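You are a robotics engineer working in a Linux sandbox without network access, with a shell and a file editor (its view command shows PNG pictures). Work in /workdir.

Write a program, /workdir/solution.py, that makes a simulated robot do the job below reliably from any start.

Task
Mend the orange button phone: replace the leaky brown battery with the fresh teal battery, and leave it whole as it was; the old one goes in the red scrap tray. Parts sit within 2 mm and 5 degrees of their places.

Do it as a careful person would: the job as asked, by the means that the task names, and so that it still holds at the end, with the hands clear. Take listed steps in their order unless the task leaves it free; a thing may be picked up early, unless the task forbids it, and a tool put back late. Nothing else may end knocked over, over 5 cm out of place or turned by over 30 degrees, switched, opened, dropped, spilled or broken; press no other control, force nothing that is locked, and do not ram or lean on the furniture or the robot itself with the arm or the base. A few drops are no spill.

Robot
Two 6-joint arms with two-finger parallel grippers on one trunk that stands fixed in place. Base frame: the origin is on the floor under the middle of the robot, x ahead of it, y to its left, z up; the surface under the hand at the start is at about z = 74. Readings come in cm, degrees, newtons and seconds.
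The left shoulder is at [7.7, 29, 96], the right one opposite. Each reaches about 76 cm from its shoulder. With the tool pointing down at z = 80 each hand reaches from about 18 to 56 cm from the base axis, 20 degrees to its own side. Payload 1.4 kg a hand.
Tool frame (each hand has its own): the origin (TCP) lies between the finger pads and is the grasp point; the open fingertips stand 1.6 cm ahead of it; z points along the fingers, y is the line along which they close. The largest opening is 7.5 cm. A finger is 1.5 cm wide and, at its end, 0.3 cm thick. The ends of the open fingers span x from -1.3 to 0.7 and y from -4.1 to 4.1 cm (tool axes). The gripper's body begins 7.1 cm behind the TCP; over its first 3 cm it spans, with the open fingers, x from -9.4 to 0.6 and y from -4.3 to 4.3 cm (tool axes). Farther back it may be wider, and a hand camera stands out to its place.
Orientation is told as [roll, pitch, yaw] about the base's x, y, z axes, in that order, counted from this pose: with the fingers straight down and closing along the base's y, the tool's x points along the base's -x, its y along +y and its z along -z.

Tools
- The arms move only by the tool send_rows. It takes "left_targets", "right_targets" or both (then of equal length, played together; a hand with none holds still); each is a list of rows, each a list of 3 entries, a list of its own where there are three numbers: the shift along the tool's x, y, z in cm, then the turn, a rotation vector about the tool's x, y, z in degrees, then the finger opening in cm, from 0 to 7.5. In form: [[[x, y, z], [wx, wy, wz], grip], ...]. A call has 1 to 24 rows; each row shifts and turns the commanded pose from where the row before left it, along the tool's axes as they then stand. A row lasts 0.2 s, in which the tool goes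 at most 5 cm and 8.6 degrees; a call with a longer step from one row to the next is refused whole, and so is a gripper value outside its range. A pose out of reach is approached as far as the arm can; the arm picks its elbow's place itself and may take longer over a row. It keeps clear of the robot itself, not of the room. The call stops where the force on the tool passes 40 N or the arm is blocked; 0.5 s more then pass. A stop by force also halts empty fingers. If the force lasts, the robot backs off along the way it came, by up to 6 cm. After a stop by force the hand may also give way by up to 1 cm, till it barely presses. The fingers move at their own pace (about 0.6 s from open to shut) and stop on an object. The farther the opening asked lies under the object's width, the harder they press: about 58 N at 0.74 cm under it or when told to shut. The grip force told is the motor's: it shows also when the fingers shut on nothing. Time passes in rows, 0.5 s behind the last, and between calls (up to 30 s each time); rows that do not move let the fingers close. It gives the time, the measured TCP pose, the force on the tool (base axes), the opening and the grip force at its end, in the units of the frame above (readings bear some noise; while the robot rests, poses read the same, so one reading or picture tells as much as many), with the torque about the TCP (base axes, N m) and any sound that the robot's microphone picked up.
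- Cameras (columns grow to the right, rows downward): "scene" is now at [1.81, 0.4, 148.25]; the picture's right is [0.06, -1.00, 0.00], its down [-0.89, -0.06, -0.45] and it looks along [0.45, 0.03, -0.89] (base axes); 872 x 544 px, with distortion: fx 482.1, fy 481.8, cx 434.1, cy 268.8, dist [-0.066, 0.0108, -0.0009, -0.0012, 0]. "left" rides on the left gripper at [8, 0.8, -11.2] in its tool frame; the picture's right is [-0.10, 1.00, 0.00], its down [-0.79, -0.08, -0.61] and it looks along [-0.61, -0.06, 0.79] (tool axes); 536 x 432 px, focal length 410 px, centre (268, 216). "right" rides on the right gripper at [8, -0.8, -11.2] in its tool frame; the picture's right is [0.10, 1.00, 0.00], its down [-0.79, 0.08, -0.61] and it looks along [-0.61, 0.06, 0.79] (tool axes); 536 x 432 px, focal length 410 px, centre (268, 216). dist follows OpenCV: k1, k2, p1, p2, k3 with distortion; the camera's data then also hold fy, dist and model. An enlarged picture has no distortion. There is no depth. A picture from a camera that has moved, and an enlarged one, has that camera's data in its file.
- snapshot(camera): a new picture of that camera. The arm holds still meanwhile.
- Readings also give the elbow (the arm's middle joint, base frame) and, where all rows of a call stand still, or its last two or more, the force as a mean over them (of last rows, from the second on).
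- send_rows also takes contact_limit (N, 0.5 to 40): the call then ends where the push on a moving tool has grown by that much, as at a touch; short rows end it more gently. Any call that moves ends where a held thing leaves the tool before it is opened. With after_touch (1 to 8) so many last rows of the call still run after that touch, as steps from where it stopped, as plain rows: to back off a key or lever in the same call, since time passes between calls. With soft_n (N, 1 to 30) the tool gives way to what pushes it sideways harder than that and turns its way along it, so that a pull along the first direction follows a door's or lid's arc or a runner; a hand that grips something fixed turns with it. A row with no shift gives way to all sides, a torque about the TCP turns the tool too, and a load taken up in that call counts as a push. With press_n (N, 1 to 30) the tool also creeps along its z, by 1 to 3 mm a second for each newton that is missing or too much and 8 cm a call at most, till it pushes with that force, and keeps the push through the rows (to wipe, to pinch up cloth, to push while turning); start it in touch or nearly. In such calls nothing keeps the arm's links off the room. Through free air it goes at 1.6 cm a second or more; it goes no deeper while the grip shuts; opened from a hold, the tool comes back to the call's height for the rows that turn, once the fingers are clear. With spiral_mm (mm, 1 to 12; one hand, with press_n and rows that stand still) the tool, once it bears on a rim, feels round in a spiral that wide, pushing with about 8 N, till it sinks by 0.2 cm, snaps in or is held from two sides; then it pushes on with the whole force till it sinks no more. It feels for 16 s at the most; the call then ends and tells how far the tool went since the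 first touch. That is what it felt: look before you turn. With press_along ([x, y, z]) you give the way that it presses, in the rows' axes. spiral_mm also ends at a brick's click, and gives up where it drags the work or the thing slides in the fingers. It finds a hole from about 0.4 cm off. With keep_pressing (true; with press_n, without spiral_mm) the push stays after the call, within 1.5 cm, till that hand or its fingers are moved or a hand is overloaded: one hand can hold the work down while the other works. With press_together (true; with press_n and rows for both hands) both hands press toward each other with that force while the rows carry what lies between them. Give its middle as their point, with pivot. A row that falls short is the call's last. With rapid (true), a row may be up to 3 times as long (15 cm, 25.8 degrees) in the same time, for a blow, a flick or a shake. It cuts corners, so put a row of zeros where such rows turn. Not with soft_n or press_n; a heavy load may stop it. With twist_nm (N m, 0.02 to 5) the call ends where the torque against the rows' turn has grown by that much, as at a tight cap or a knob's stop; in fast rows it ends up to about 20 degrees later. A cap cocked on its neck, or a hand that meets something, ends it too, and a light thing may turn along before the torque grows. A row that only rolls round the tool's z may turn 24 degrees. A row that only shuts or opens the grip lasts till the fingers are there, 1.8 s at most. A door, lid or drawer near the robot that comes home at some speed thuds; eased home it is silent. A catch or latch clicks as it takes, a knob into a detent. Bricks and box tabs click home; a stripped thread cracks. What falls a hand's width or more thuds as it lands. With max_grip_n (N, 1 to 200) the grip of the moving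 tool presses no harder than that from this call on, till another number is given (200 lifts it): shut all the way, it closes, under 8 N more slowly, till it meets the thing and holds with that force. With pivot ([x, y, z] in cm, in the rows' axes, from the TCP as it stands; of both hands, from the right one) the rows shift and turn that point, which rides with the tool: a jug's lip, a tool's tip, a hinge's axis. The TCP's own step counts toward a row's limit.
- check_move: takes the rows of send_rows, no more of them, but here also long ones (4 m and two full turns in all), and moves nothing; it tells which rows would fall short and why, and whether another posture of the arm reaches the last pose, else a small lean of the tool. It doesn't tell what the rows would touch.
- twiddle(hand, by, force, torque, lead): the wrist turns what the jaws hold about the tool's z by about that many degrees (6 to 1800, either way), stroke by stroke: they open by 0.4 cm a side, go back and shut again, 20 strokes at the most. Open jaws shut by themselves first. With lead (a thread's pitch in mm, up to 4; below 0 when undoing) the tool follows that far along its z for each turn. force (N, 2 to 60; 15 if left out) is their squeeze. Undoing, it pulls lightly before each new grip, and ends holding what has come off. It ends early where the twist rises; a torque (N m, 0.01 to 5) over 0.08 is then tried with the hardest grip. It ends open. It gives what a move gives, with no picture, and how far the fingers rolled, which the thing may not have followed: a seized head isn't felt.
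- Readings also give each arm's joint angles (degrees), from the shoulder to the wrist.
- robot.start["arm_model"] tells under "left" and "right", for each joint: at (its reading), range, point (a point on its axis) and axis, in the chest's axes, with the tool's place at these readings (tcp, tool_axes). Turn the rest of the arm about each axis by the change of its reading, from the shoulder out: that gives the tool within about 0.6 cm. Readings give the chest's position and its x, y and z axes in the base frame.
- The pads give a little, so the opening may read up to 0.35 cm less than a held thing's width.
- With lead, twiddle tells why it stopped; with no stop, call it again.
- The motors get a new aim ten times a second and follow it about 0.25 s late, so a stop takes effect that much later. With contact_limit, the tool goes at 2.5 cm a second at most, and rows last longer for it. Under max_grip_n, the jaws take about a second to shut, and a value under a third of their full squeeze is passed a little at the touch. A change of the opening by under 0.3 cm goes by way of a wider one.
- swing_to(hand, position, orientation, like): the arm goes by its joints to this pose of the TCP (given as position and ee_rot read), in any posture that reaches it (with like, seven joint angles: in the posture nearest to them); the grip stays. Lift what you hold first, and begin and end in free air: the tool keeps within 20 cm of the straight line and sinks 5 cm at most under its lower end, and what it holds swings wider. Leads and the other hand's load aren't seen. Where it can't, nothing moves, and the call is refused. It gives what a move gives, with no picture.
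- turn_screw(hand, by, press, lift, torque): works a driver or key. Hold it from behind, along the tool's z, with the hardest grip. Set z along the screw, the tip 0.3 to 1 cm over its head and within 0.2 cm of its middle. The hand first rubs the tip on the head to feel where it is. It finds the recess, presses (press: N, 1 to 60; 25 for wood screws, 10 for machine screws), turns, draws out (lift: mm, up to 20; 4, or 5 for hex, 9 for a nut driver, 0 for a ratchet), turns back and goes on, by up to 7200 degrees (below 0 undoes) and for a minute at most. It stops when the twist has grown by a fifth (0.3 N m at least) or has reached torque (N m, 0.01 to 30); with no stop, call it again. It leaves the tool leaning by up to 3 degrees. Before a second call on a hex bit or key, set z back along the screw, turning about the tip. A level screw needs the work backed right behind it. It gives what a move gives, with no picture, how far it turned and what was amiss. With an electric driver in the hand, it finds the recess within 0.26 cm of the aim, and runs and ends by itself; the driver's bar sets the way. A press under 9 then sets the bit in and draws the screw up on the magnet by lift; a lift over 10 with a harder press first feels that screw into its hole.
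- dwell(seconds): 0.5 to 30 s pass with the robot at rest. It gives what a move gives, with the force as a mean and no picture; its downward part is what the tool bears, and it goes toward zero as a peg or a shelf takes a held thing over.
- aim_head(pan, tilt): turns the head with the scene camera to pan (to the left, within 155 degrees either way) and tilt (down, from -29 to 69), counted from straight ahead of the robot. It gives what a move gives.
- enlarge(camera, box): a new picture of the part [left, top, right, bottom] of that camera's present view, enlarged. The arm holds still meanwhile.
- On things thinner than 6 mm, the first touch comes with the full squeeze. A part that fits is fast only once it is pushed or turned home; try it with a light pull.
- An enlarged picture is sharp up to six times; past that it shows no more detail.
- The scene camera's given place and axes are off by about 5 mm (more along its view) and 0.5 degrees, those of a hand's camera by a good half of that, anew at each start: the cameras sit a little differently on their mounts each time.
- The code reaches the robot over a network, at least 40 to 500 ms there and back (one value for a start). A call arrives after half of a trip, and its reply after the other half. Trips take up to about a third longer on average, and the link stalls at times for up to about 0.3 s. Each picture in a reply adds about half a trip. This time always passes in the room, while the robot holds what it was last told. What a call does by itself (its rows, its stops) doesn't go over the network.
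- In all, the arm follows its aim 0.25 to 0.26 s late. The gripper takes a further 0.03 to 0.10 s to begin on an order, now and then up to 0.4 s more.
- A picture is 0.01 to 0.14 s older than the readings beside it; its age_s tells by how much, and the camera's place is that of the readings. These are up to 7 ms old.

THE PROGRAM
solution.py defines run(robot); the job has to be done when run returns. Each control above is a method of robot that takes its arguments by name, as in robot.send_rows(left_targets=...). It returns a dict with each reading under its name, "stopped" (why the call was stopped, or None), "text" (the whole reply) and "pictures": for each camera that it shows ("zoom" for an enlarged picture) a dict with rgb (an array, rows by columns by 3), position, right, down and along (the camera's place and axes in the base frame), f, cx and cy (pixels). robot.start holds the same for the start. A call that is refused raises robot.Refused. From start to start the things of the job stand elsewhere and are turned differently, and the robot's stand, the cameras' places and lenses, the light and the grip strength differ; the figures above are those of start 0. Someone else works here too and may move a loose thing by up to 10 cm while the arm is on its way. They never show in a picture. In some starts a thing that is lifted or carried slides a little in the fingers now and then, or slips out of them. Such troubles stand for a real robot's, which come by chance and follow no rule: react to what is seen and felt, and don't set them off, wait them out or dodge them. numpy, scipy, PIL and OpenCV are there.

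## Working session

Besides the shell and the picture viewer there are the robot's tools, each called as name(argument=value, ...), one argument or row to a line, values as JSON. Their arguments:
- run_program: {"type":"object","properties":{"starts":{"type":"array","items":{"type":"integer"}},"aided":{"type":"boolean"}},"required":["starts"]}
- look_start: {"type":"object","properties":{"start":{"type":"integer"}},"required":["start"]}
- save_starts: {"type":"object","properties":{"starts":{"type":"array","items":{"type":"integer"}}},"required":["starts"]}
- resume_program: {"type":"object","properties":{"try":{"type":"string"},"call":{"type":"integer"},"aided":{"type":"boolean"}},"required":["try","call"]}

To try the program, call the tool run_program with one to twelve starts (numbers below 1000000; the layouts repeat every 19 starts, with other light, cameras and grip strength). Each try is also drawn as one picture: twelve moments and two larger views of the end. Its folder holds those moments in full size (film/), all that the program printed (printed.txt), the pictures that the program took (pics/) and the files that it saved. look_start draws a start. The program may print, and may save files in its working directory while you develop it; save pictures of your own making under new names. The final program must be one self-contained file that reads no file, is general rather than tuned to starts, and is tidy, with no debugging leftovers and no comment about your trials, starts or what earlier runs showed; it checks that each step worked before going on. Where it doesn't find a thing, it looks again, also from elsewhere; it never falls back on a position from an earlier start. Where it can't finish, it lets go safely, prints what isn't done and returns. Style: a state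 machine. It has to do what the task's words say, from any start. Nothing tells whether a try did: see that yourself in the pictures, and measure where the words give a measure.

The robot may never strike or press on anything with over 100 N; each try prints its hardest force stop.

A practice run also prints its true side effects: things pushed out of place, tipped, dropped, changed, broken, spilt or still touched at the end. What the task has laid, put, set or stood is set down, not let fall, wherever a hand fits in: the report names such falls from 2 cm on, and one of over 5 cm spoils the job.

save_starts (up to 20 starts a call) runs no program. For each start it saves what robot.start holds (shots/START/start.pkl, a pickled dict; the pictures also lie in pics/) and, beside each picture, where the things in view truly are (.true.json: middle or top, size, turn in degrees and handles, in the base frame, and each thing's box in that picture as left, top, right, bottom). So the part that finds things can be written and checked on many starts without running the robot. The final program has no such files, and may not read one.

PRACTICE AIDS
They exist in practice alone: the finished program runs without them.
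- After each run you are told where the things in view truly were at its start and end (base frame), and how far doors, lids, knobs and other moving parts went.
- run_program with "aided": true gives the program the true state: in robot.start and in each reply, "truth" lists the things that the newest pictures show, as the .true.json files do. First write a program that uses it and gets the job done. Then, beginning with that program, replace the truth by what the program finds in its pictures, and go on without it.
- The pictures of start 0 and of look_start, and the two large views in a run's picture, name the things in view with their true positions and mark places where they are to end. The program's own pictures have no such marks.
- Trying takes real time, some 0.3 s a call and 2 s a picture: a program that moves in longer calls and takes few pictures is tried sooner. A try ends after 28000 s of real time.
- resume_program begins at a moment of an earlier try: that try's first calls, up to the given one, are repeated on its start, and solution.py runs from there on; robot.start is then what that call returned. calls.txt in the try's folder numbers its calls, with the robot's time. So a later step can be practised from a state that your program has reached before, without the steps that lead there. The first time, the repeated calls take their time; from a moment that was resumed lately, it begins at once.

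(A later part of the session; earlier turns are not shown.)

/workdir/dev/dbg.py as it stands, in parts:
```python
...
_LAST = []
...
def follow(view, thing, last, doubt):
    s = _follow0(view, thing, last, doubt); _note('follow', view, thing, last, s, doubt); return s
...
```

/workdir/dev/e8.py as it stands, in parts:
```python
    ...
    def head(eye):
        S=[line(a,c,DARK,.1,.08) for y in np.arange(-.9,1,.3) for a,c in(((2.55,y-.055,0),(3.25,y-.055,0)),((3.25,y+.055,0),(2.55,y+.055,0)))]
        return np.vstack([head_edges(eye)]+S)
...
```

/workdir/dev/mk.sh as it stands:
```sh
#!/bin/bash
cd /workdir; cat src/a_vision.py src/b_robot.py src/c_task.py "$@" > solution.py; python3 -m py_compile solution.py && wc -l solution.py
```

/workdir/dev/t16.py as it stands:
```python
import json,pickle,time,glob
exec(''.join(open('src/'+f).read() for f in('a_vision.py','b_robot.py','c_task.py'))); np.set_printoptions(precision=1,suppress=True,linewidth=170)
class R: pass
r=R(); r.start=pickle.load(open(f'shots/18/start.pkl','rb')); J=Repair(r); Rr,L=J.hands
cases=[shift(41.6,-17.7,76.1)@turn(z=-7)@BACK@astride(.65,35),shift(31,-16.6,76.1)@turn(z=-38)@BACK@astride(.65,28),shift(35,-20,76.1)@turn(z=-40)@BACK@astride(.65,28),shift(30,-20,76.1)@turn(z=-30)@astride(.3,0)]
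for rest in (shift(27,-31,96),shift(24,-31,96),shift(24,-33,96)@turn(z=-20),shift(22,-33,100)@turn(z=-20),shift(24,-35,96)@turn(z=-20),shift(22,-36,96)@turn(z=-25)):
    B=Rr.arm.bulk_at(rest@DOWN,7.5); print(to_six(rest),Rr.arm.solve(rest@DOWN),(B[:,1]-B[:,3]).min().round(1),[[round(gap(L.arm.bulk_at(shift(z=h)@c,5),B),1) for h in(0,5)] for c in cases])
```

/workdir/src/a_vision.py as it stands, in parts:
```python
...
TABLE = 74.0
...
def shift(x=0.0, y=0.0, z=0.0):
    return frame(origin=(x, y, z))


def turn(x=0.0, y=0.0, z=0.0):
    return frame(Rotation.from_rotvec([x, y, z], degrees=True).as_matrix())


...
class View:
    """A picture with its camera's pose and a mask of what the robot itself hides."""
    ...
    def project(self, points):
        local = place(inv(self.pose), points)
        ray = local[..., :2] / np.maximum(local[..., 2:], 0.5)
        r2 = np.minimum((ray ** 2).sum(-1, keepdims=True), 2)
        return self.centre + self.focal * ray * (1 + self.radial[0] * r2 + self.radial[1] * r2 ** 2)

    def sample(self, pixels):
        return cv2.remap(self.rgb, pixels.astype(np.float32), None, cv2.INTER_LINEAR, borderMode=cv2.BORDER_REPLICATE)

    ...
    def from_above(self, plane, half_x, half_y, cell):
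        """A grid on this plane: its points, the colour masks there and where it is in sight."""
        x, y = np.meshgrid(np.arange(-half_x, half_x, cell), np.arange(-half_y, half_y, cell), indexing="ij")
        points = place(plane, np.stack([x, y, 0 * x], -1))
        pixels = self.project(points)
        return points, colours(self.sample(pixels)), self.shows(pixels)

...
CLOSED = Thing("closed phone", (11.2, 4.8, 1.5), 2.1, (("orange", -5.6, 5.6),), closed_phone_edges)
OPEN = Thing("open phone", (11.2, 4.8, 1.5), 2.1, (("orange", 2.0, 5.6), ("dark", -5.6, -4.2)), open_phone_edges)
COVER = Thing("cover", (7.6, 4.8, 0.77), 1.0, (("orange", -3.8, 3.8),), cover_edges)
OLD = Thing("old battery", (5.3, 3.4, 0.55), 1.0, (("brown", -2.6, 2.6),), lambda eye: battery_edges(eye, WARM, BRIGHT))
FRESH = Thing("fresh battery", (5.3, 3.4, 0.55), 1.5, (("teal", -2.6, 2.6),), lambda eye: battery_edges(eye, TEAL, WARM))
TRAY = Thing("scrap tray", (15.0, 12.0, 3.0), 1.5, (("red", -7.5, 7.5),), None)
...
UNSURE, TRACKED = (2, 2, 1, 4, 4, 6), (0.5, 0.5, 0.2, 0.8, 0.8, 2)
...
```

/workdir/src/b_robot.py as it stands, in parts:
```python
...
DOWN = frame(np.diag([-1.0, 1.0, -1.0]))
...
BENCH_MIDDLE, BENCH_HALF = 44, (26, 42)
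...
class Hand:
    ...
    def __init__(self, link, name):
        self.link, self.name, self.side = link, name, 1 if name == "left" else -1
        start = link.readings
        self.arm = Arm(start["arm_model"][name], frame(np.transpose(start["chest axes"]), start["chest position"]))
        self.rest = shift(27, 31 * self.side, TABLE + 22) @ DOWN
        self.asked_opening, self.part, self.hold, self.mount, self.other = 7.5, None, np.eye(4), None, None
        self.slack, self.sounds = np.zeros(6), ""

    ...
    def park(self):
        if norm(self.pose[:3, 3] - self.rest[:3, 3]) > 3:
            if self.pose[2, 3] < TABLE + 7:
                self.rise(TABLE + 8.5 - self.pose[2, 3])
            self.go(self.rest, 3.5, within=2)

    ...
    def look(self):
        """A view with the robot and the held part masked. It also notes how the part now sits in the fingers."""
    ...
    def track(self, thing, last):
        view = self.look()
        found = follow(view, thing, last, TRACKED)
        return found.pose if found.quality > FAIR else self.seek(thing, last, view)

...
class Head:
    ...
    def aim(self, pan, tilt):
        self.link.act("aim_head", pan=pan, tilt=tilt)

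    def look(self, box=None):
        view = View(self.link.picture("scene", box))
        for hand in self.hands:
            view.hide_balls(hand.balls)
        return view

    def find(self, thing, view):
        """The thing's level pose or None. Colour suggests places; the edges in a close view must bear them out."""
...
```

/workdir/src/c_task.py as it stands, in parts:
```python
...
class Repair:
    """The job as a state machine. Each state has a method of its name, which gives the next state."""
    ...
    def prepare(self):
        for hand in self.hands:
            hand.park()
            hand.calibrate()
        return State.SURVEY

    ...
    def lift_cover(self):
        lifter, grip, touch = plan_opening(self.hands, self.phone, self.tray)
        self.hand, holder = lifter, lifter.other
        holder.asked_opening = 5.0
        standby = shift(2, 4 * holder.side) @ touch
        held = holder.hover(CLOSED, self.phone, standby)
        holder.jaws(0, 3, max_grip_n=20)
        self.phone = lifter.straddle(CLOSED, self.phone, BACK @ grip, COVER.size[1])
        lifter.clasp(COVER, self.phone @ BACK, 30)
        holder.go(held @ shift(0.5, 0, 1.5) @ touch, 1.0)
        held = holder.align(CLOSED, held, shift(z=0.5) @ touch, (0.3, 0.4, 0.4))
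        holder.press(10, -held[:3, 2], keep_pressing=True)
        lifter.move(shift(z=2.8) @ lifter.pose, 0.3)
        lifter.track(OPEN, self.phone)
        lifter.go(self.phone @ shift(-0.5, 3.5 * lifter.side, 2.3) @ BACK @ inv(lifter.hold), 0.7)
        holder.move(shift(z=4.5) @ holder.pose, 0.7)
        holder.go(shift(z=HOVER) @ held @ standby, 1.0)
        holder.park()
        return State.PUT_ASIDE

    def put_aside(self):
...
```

View /workdir/v/m.jpg

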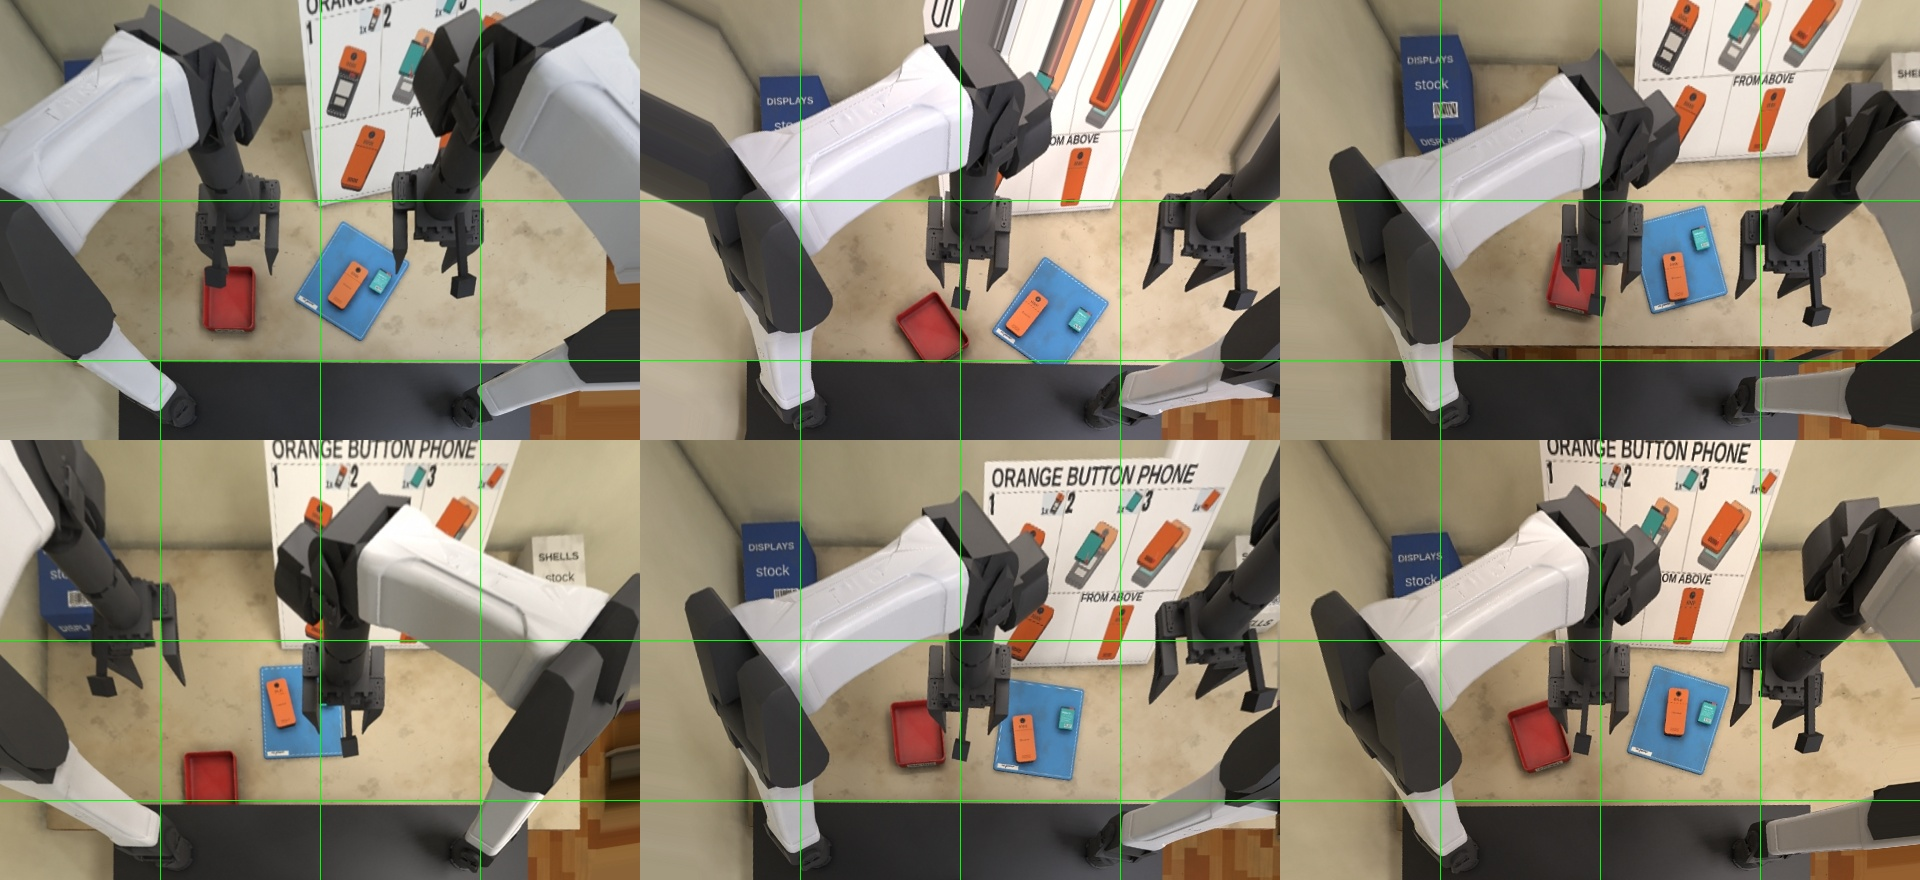

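```bash
cd /workdir; sed -i 's/,shift(30,-20,76.1)@turn(z=-30)@astride(.3,0)\]/]/' dev/t16.py; python3 dev/t16.py
```

```text
[ 27. -31.  96.   0.   0.   0.] [ -2.2  -3.7 112.7  71.   90.   -2.2] -37.5 [[np.float64(2.9), np.float64(-0.0)], [np.float64(3.8), np.float64(2.9)], [np.float64(1.5), np.float64(-0.3)]]
[ 24. -31.  96.   0.   0.   0.] [ -2.5 -10.3 118.5  71.8  90.   -2.5] -37.5 [[np.float64(4.3), np.float64(1.5)], [np.float64(4.1), np.float64(2.9)], [np.float64(2.5), np.float64(0.1)]]
[ 24. -33.  96.   0.   0. -20.] [-11.4  -9.9 118.2  71.8  90.    8.5] -41.8 [[np.float64(6.5), np.float64(4.9)], [np.float64(6.4), np.float64(5.6)], [np.float64(5.2), np.float64(4.1)]]
[ 22. -33. 100.   0.   0. -20.] [-12.5 -14.2 112.4  81.8  90.    7.4] -41.8 [[np.float64(9.7), np.float64(7.0)], [np.float64(8.2), np.float64(6.7)], [np.float64(7.7), np.float64(5.5)]]
[ 24. -35.  96.   0.   0. -20.] [-16.3  -8.9 117.3  71.6  90.    3.7] -43.8 [[np.float64(8.0), np.float64(6.7)], [np.float64(8.3), np.float64(7.6)], [np.float64(7.0), np.float64(6.0)]]
[ 22. -36.  96.   0.   0. -25.] [-21.4 -12.5 120.2  72.3  90.    3.6] -45.2 [[np.float64(10.1), np.float64(8.9)], [np.float64(9.8), np.float64(9.1)], [np.float64(8.9), np.float64(7.9)]]
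```

```bash
cd /workdir; cat > dev/ed.py <<'E'
class Ed:
    def __init__(s,p): s.p='/workdir/'+p; s.s=open(s.p).read()
    def rep(s,a,b):
        assert s.s.count(a)==1,(s.s.count(a),a); s.s=s.s.replace(a,b); return s
    def span(s,a,b,new):
        assert s.s.count(a)==1,(s.s.count(a),a); i=s.s.index(a); j=s.s.index(b,i) if b else len(s.s); s.s=s.s[:i]+new+s.s[j:]; return s
    def __enter__(s): return s
    def __exit__(s,t,*a):
        if t is None: open(s.p,'w').write(s.s)
E
python3 - <<'E'
import sys; sys.path.insert(0,'dev'); from ed import Ed
with Ed('src/b_robot.py') as e:
    e.rep("self.rest = shift(27, 31 * self.side, TABLE + 22) @ DOWN","self.rest = shift(24, 34 * self.side, TABLE + 23) @ turn(z=20 * self.side) @ DOWN")
with Ed('src/c_task.py') as e:
    e.rep("        lifter.track(OPEN, self.phone)\n","")
    e.rep("        holder.park()\n","        holder.park()\n        follow(lifter.look(), OPEN, self.phone, TRACKED)\n")
E
python3 dev/t13.py; dev/mk.sh dev/dbg.py
```

```text
0 left 28 lean 42 az -30 yaw 49 gap 3.6 low 78.0 [('left', 0, 0), ('right', 0, -34)] 0.9
1 left 28 lean 42 az -30 yaw 49 gap 3.6 low 78.0 [('right', 0, -50), ('right', 0, -37)] 1.1
2 left 28 lean 42 az -45 yaw 34 gap 2.8 low 78.0 [('left', 25, 0), ('right', 0, -23)] 1.3
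3 right 35 lean 42 az 65 yaw -18 gap 2.8 low 78.0 [('right', 25, 50), ('right', 0, 15)] 1.3
4 left 28 lean 42 az -30 yaw 49 gap 3.6 low 78.0 [('left', 12, 0), ('right', 0, -46)] 1.1
5 right 35 lean 42 az 65 yaw -18 gap 2.8 low 78.0 [('left', 12, 0), ('right', 0, 19)] 1.2
6 right 35 lean 48 az 65 yaw -18 gap 3.4 low 77.5 [('right', 0, 0), ('right', 0, 19)] 1.0
7 left 35 lean 55 az -85 yaw 11 gap 2.0 low 77.1 [('left', 25, 0), ('right', 12, -10)] 1.2
8 left 28 lean 42 az -30 yaw 49 gap 3.6 low 78.0 [('right', 0, 0), ('right', 0, -38)] 0.8
9 left 35 lean 42 az -65 yaw 18 gap 2.8 low 78.0 [('left', 0, 0), ('right', 0, 5)] 0.9
10 right 35 lean 55 az 85 yaw -11 gap 2.0 low 77.1 [('right', 0, 0), ('right', 0, 9)] 0.4
11 left 28 lean 42 az -45 yaw 34 gap 2.8 low 78.0 [('left', 12, 0), ('right', 0, -24)] 1.6
12 right 28 lean 42 az 30 yaw -49 gap 3.6 low 78.0 [('right', 0, -25), ('right', 0, 25)] 0.9
13 right 35 lean 42 az 65 yaw -18 gap 2.8 low 78.0 [('left', 0, 0), ('left', 12, 14)] 1.0
14 right 35 lean 42 az 65 yaw -18 gap 2.8 low 78.0 [('right', 0, -25), ('right', 0, 6)] 1.0
15 left 28 lean 42 az -45 yaw 34 gap 2.8 low 78.0 [('right', 0, -50), ('right', 0, -14)] 1.1
16 left 28 lean 42 az -30 yaw 49 gap 3.6 low 78.0 [('left', 0, 0), ('right', 0, -31)] 1.3
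17 left 28 lean 42 az -30 yaw 49 gap 3.6 low 78.0 [('left', 0, 0), ('right', 0, -23)] 0.9
18 left 35 lean 42 az -65 yaw 18 gap 2.8 low 78.0 [('right', 25, 0), ('right', 0, -7)] 1.0
1030 solution.py
```

run_program(
  starts=[0],
  aided=true,
)

```text
start 0: the program ran to its end; ended at 57 s after 39 calls; force stops 0; side effects: bp cover is still touched; picture: runs/022_start0/film.png
truly, at the start (base frame, cm): orange button phone middle [37.4, -5.7, 75.3], turned -124.0 degrees; fresh teal battery middle [38.5, -13.6, 75.6], turned -122.0 degrees; orange battery cover middle [35.9, -4.7, 75.7], turned -124.0 degrees; scrap top [33.9, 23.1, 74.4], turned -90.0 degrees; red scrap tray middle [33.9, 23.1, 75.5], turned -90.0 degrees; blue repair pad middle [39.2, -6.7, 74.6], turned -122.0 degrees; battery leaflet middle [71.4, -16.7, 87.3], turned -77.0 degrees
truly, at the end (base frame, cm): orange button phone middle [37.5, -5.5, 75.3], turned -124.0 degrees; fresh teal battery middle [38.5, -13.6, 75.6], turned -122.0 degrees; orange battery cover middle [37.3, -1.5, 78.0], turned -124.0 degrees; leaky brown battery middle [36.2, -4.7, 75.6], turned -124.0 degrees; scrap top [33.9, 23.1, 74.4], turned -90.0 degrees; blue repair pad middle [39.2, -6.7, 74.6], turned -122.0 degrees; red scrap tray middle [33.9, 23.1, 75.5], turned -90.0 degrees; battery leaflet middle [71.4, -16.7, 87.3], turned -77.0 degrees
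e q0.95 [ 37.43  -6.45  76.85  -1.38  -1.93 -32.42] track<align<straddle
   ERR [-0.    0.02 -0.04  0.08  0.01  0.03] align<straddle<lift_cover
      L t38 jaws<clasp<lift_cover n6 by [0. 0. 0. 0. 0. 0.] -> [35.91, -5.44, 77.79] [-0.8, -30.2, -31.9] F [0.3, 0.4, 0.8] w 4.73  
        TRUE orange button phone [37.5, -5.6, 75.3] -34.0 0 [74.6, 76.1]
        TRUE orange battery cover [36.0, -4.6, 75.7] -34.0 0 [75.3, 76.1]
    #13 follow cover q0.84 [ 35.94  -5.47  76.79  -1.31  -2.01 -32.38] look<clasp<lift_cover
      R t40 move<go<lift_cover n7 by [-3.25  1.84  5.02 -0.98  2.08  2.35] -> [40.78, -9.08, 79.27] [42.1, 13.2, 13.9] F [-2.4, -0.7, 0.3] w 0.0  
      R t42 move<nudge<align n5 by [ 0.33 -0.56  1.35 -0.42  0.43  0.41] -> [40.23, -8.77, 78.09] [42.5, 13.7, 14.1] F [0.4, -0.2, 0.4] w 0.0  
    #14 follow closed phone q0.92 [ 37.66  -5.58  76.61  -0.81   3.64 -35.23] track<align<lift_cover
   ERR [-0.08 -0.04 -0.03 -0.03  0.37  0.31] align<lift_cover<run
      R t45 press<lift_cover<run n12 by [0. 0. 0. 0. 0. 0.] -> [40.32, -8.62, 77.77] [44.9, 14.4, 13.1] F [2.9, -4.0, 7.5] w 0.0  
      L t48 move<lift_cover<run n11 by [-1.71 -0.07 -2.73  0.11 -0.36 -0.06] -> [35.92, -5.35, 80.51] [-0.7, -30.0, -31.9] F [-0.3, 0.1, -0.8] w 4.73  ['heard: pop']
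        TRUE orange button phone [37.4, -5.5, 75.3] -34.0 0 [74.6, 76.1]
        TRUE orange battery cover [36.0, -4.6, 78.4] -34.0 0 [78.0, 78.8]
      L t50 move<go<lift_cover n6 by [ 0.82  3.45  0.16  0.18 -0.1  -0.  ] -> [37.34, -2.23, 80.0] [-0.9, -30.0, -31.7] F [0.9, -1.0, 0.4] w 4.73  
        TRUE orange battery cover [37.3, -1.5, 78.0] -34.0 0 [77.6, 78.3]
      R t52 move<lift_cover<run n8 by [ 1.16  3.56 -3.16 -0.01 -0.25 -0.29] -> [39.52, -8.16, 78.56] [43.8, 14.2, 13.7] F [4.7, -0.1, -0.5] w 0.0  
        TRUE orange button phone [37.5, -5.5, 75.3] -34.0 0 [74.6, 76.1]
      R t54 move<go<lift_cover n7 by [ 1.99 -1.28 -6.16  1.82 -0.69 -0.65] -> [39.83, -13.25, 82.35] [41.3, 12.9, 13.9] F [3.7, 1.3, -0.8] w 0.0  
      R t56 move<go<park n9 by [ 16.84 -15.12 -18.09  36.11 -24.14  27.81] -> [24.24, -34.3, 96.92] [0.3, -0.4, -19.8] F [1.6, -0.2, 1.6] w 0.0  
        TRUE leaky brown battery [36.2, -4.7, 75.6] -34.0 0 [75.3, 75.8]
    #15 follow cover q0.99 [ 37.37  -2.26  78.99  -1.04  -1.72 -32.17] look<lift_cover<run
    #15 follow open phone q1.00 [ 37.69  -6.36  76.83  -1.35  -1.75 -32.32] lift_cover<run<run
PUT_ASIDE
  trouble: there is no free place for the cover
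RECOVER
GIVE_UP
pictures 16
```

```bash
cd /workdir; ls runs/022_start0/pics; python3 - <<'E'
import json,numpy as np,cv2,glob
exec(open('src/a_vision.py').read())
f=sorted(glob.glob('runs/022_start0/pics/*scene.png'))[-1]; print(open(f[:-4]+'.json').read())
E
```

```text
000_left.json
000_left.png
000_right.json
000_right.png
000_scene.json
000_scene.png
003_right.json
003_right.png
007_left.json
007_left.png
009_scene.json
009_scene.png
011_scene.json
011_scene.png
012_zoom.json
012_zoom.png
015_right.json
015_right.png
019_left.json
019_left.png
021_left.json
021_left.png
023_left.json
023_left.png
026_left.json
026_left.png
028_left.json
028_left.png
030_left.json
030_left.png
033_left.json
033_left.png
036_right.json
036_right.png
045_left.json
045_left.png
046_scene.json
046_scene.png
{"position": [2.0, -0.0, 148.42], "right": [-0.0005, -1.0, 0.0], "down": [-0.8825, 0.0004, -0.4703], "along": [0.4703, -0.0002, -0.8825], "f": 482.1, "cx": 434.1, "cy": 268.8, "fy": 481.8, "dist": [-0.066, 0.0108, -0.0009, -0.0012, 0], "model": "radial", "age_s": 0.034}
```

```bash
cd /workdir; cat > dev/t17.py <<'E'
import json,sys,glob
exec(open('src/a_vision.py').read()+open('src/b_robot.py').read())
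def load(f):
    p=json.load(open(f[:-4]+'.json')); p['rgb']=cv2.imread(f)[:,:,::-1]; return View(p)
ims=[]
for f in sys.argv[1:]:
    v=load(f); pts,m,seen=v.from_above(shift(BENCH_MIDDLE,0,TABLE),*BENCH_HALF,.5)
    rgb=v.sample(v.project(pts)); taken=cv2.medianBlur(np.uint8(~(m['table']&seen)),3)
    room=cv2.distanceTransform(np.pad(1-taken,1),cv2.DIST_L2,5)[1:-1,1:-1]*.5
    a=rgb[::-1,::-1,::-1].astype('u1'); b=np.dstack([(1-taken)*120,(room>6.5)*255,(room>5.5)*255])[::-1,::-1].astype('u1')
    ims.append(cv2.resize(np.hstack([a,b]),None,fx=4,fy=4,interpolation=0))
cv2.imwrite('v/m.jpg',np.vstack(ims))
E
python3 dev/t17.py runs/022_start0/pics/046_scene.png runs/022_start0/pics/011_scene.png
```

```text
(no output)
```

View /workdir/v/m.jpg

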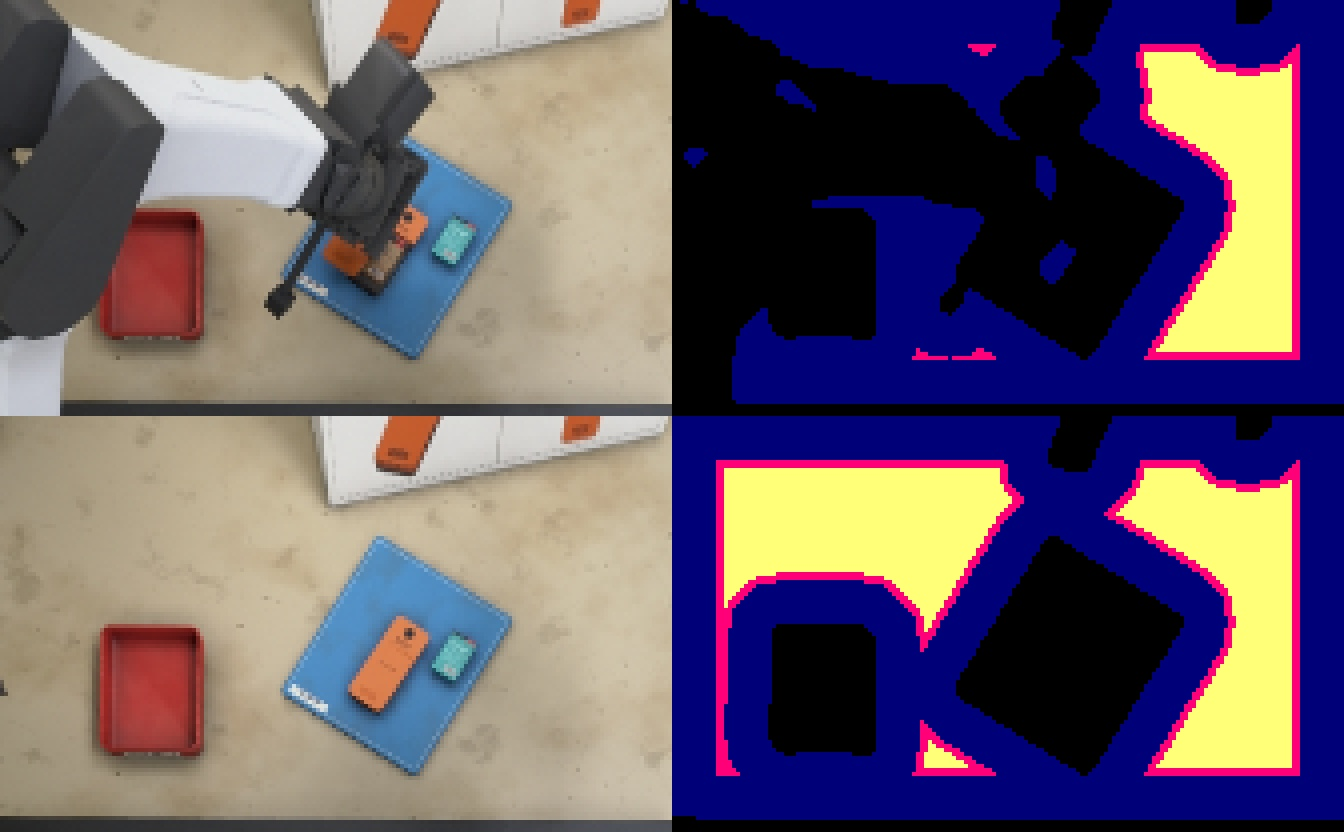

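```bash
cd /workdir; cat > dev/e19.py <<'E'

def run(robot):
    import pickle
    J=Repair(robot); J.prepare(); out={'start':{k:v for k,v in robot.start.items() if k!='pictures'}}
    for t in (TRAY,CLOSED,FRESH,OPEN,COVER,OLD):
        if t is TRAY: J.head.aim(0,62); v=J.head.look(); out['view']=(_LAST[0],v.hidden); out['truth']=dict(_TRUTH)
        out[t.name]=J.head.find(t,v)
    pickle.dump(out,open('survey.pkl','wb'))
E
dev/mk.sh dev/dbg.py dev/e19.py
```

```text
1038 solution.py
```

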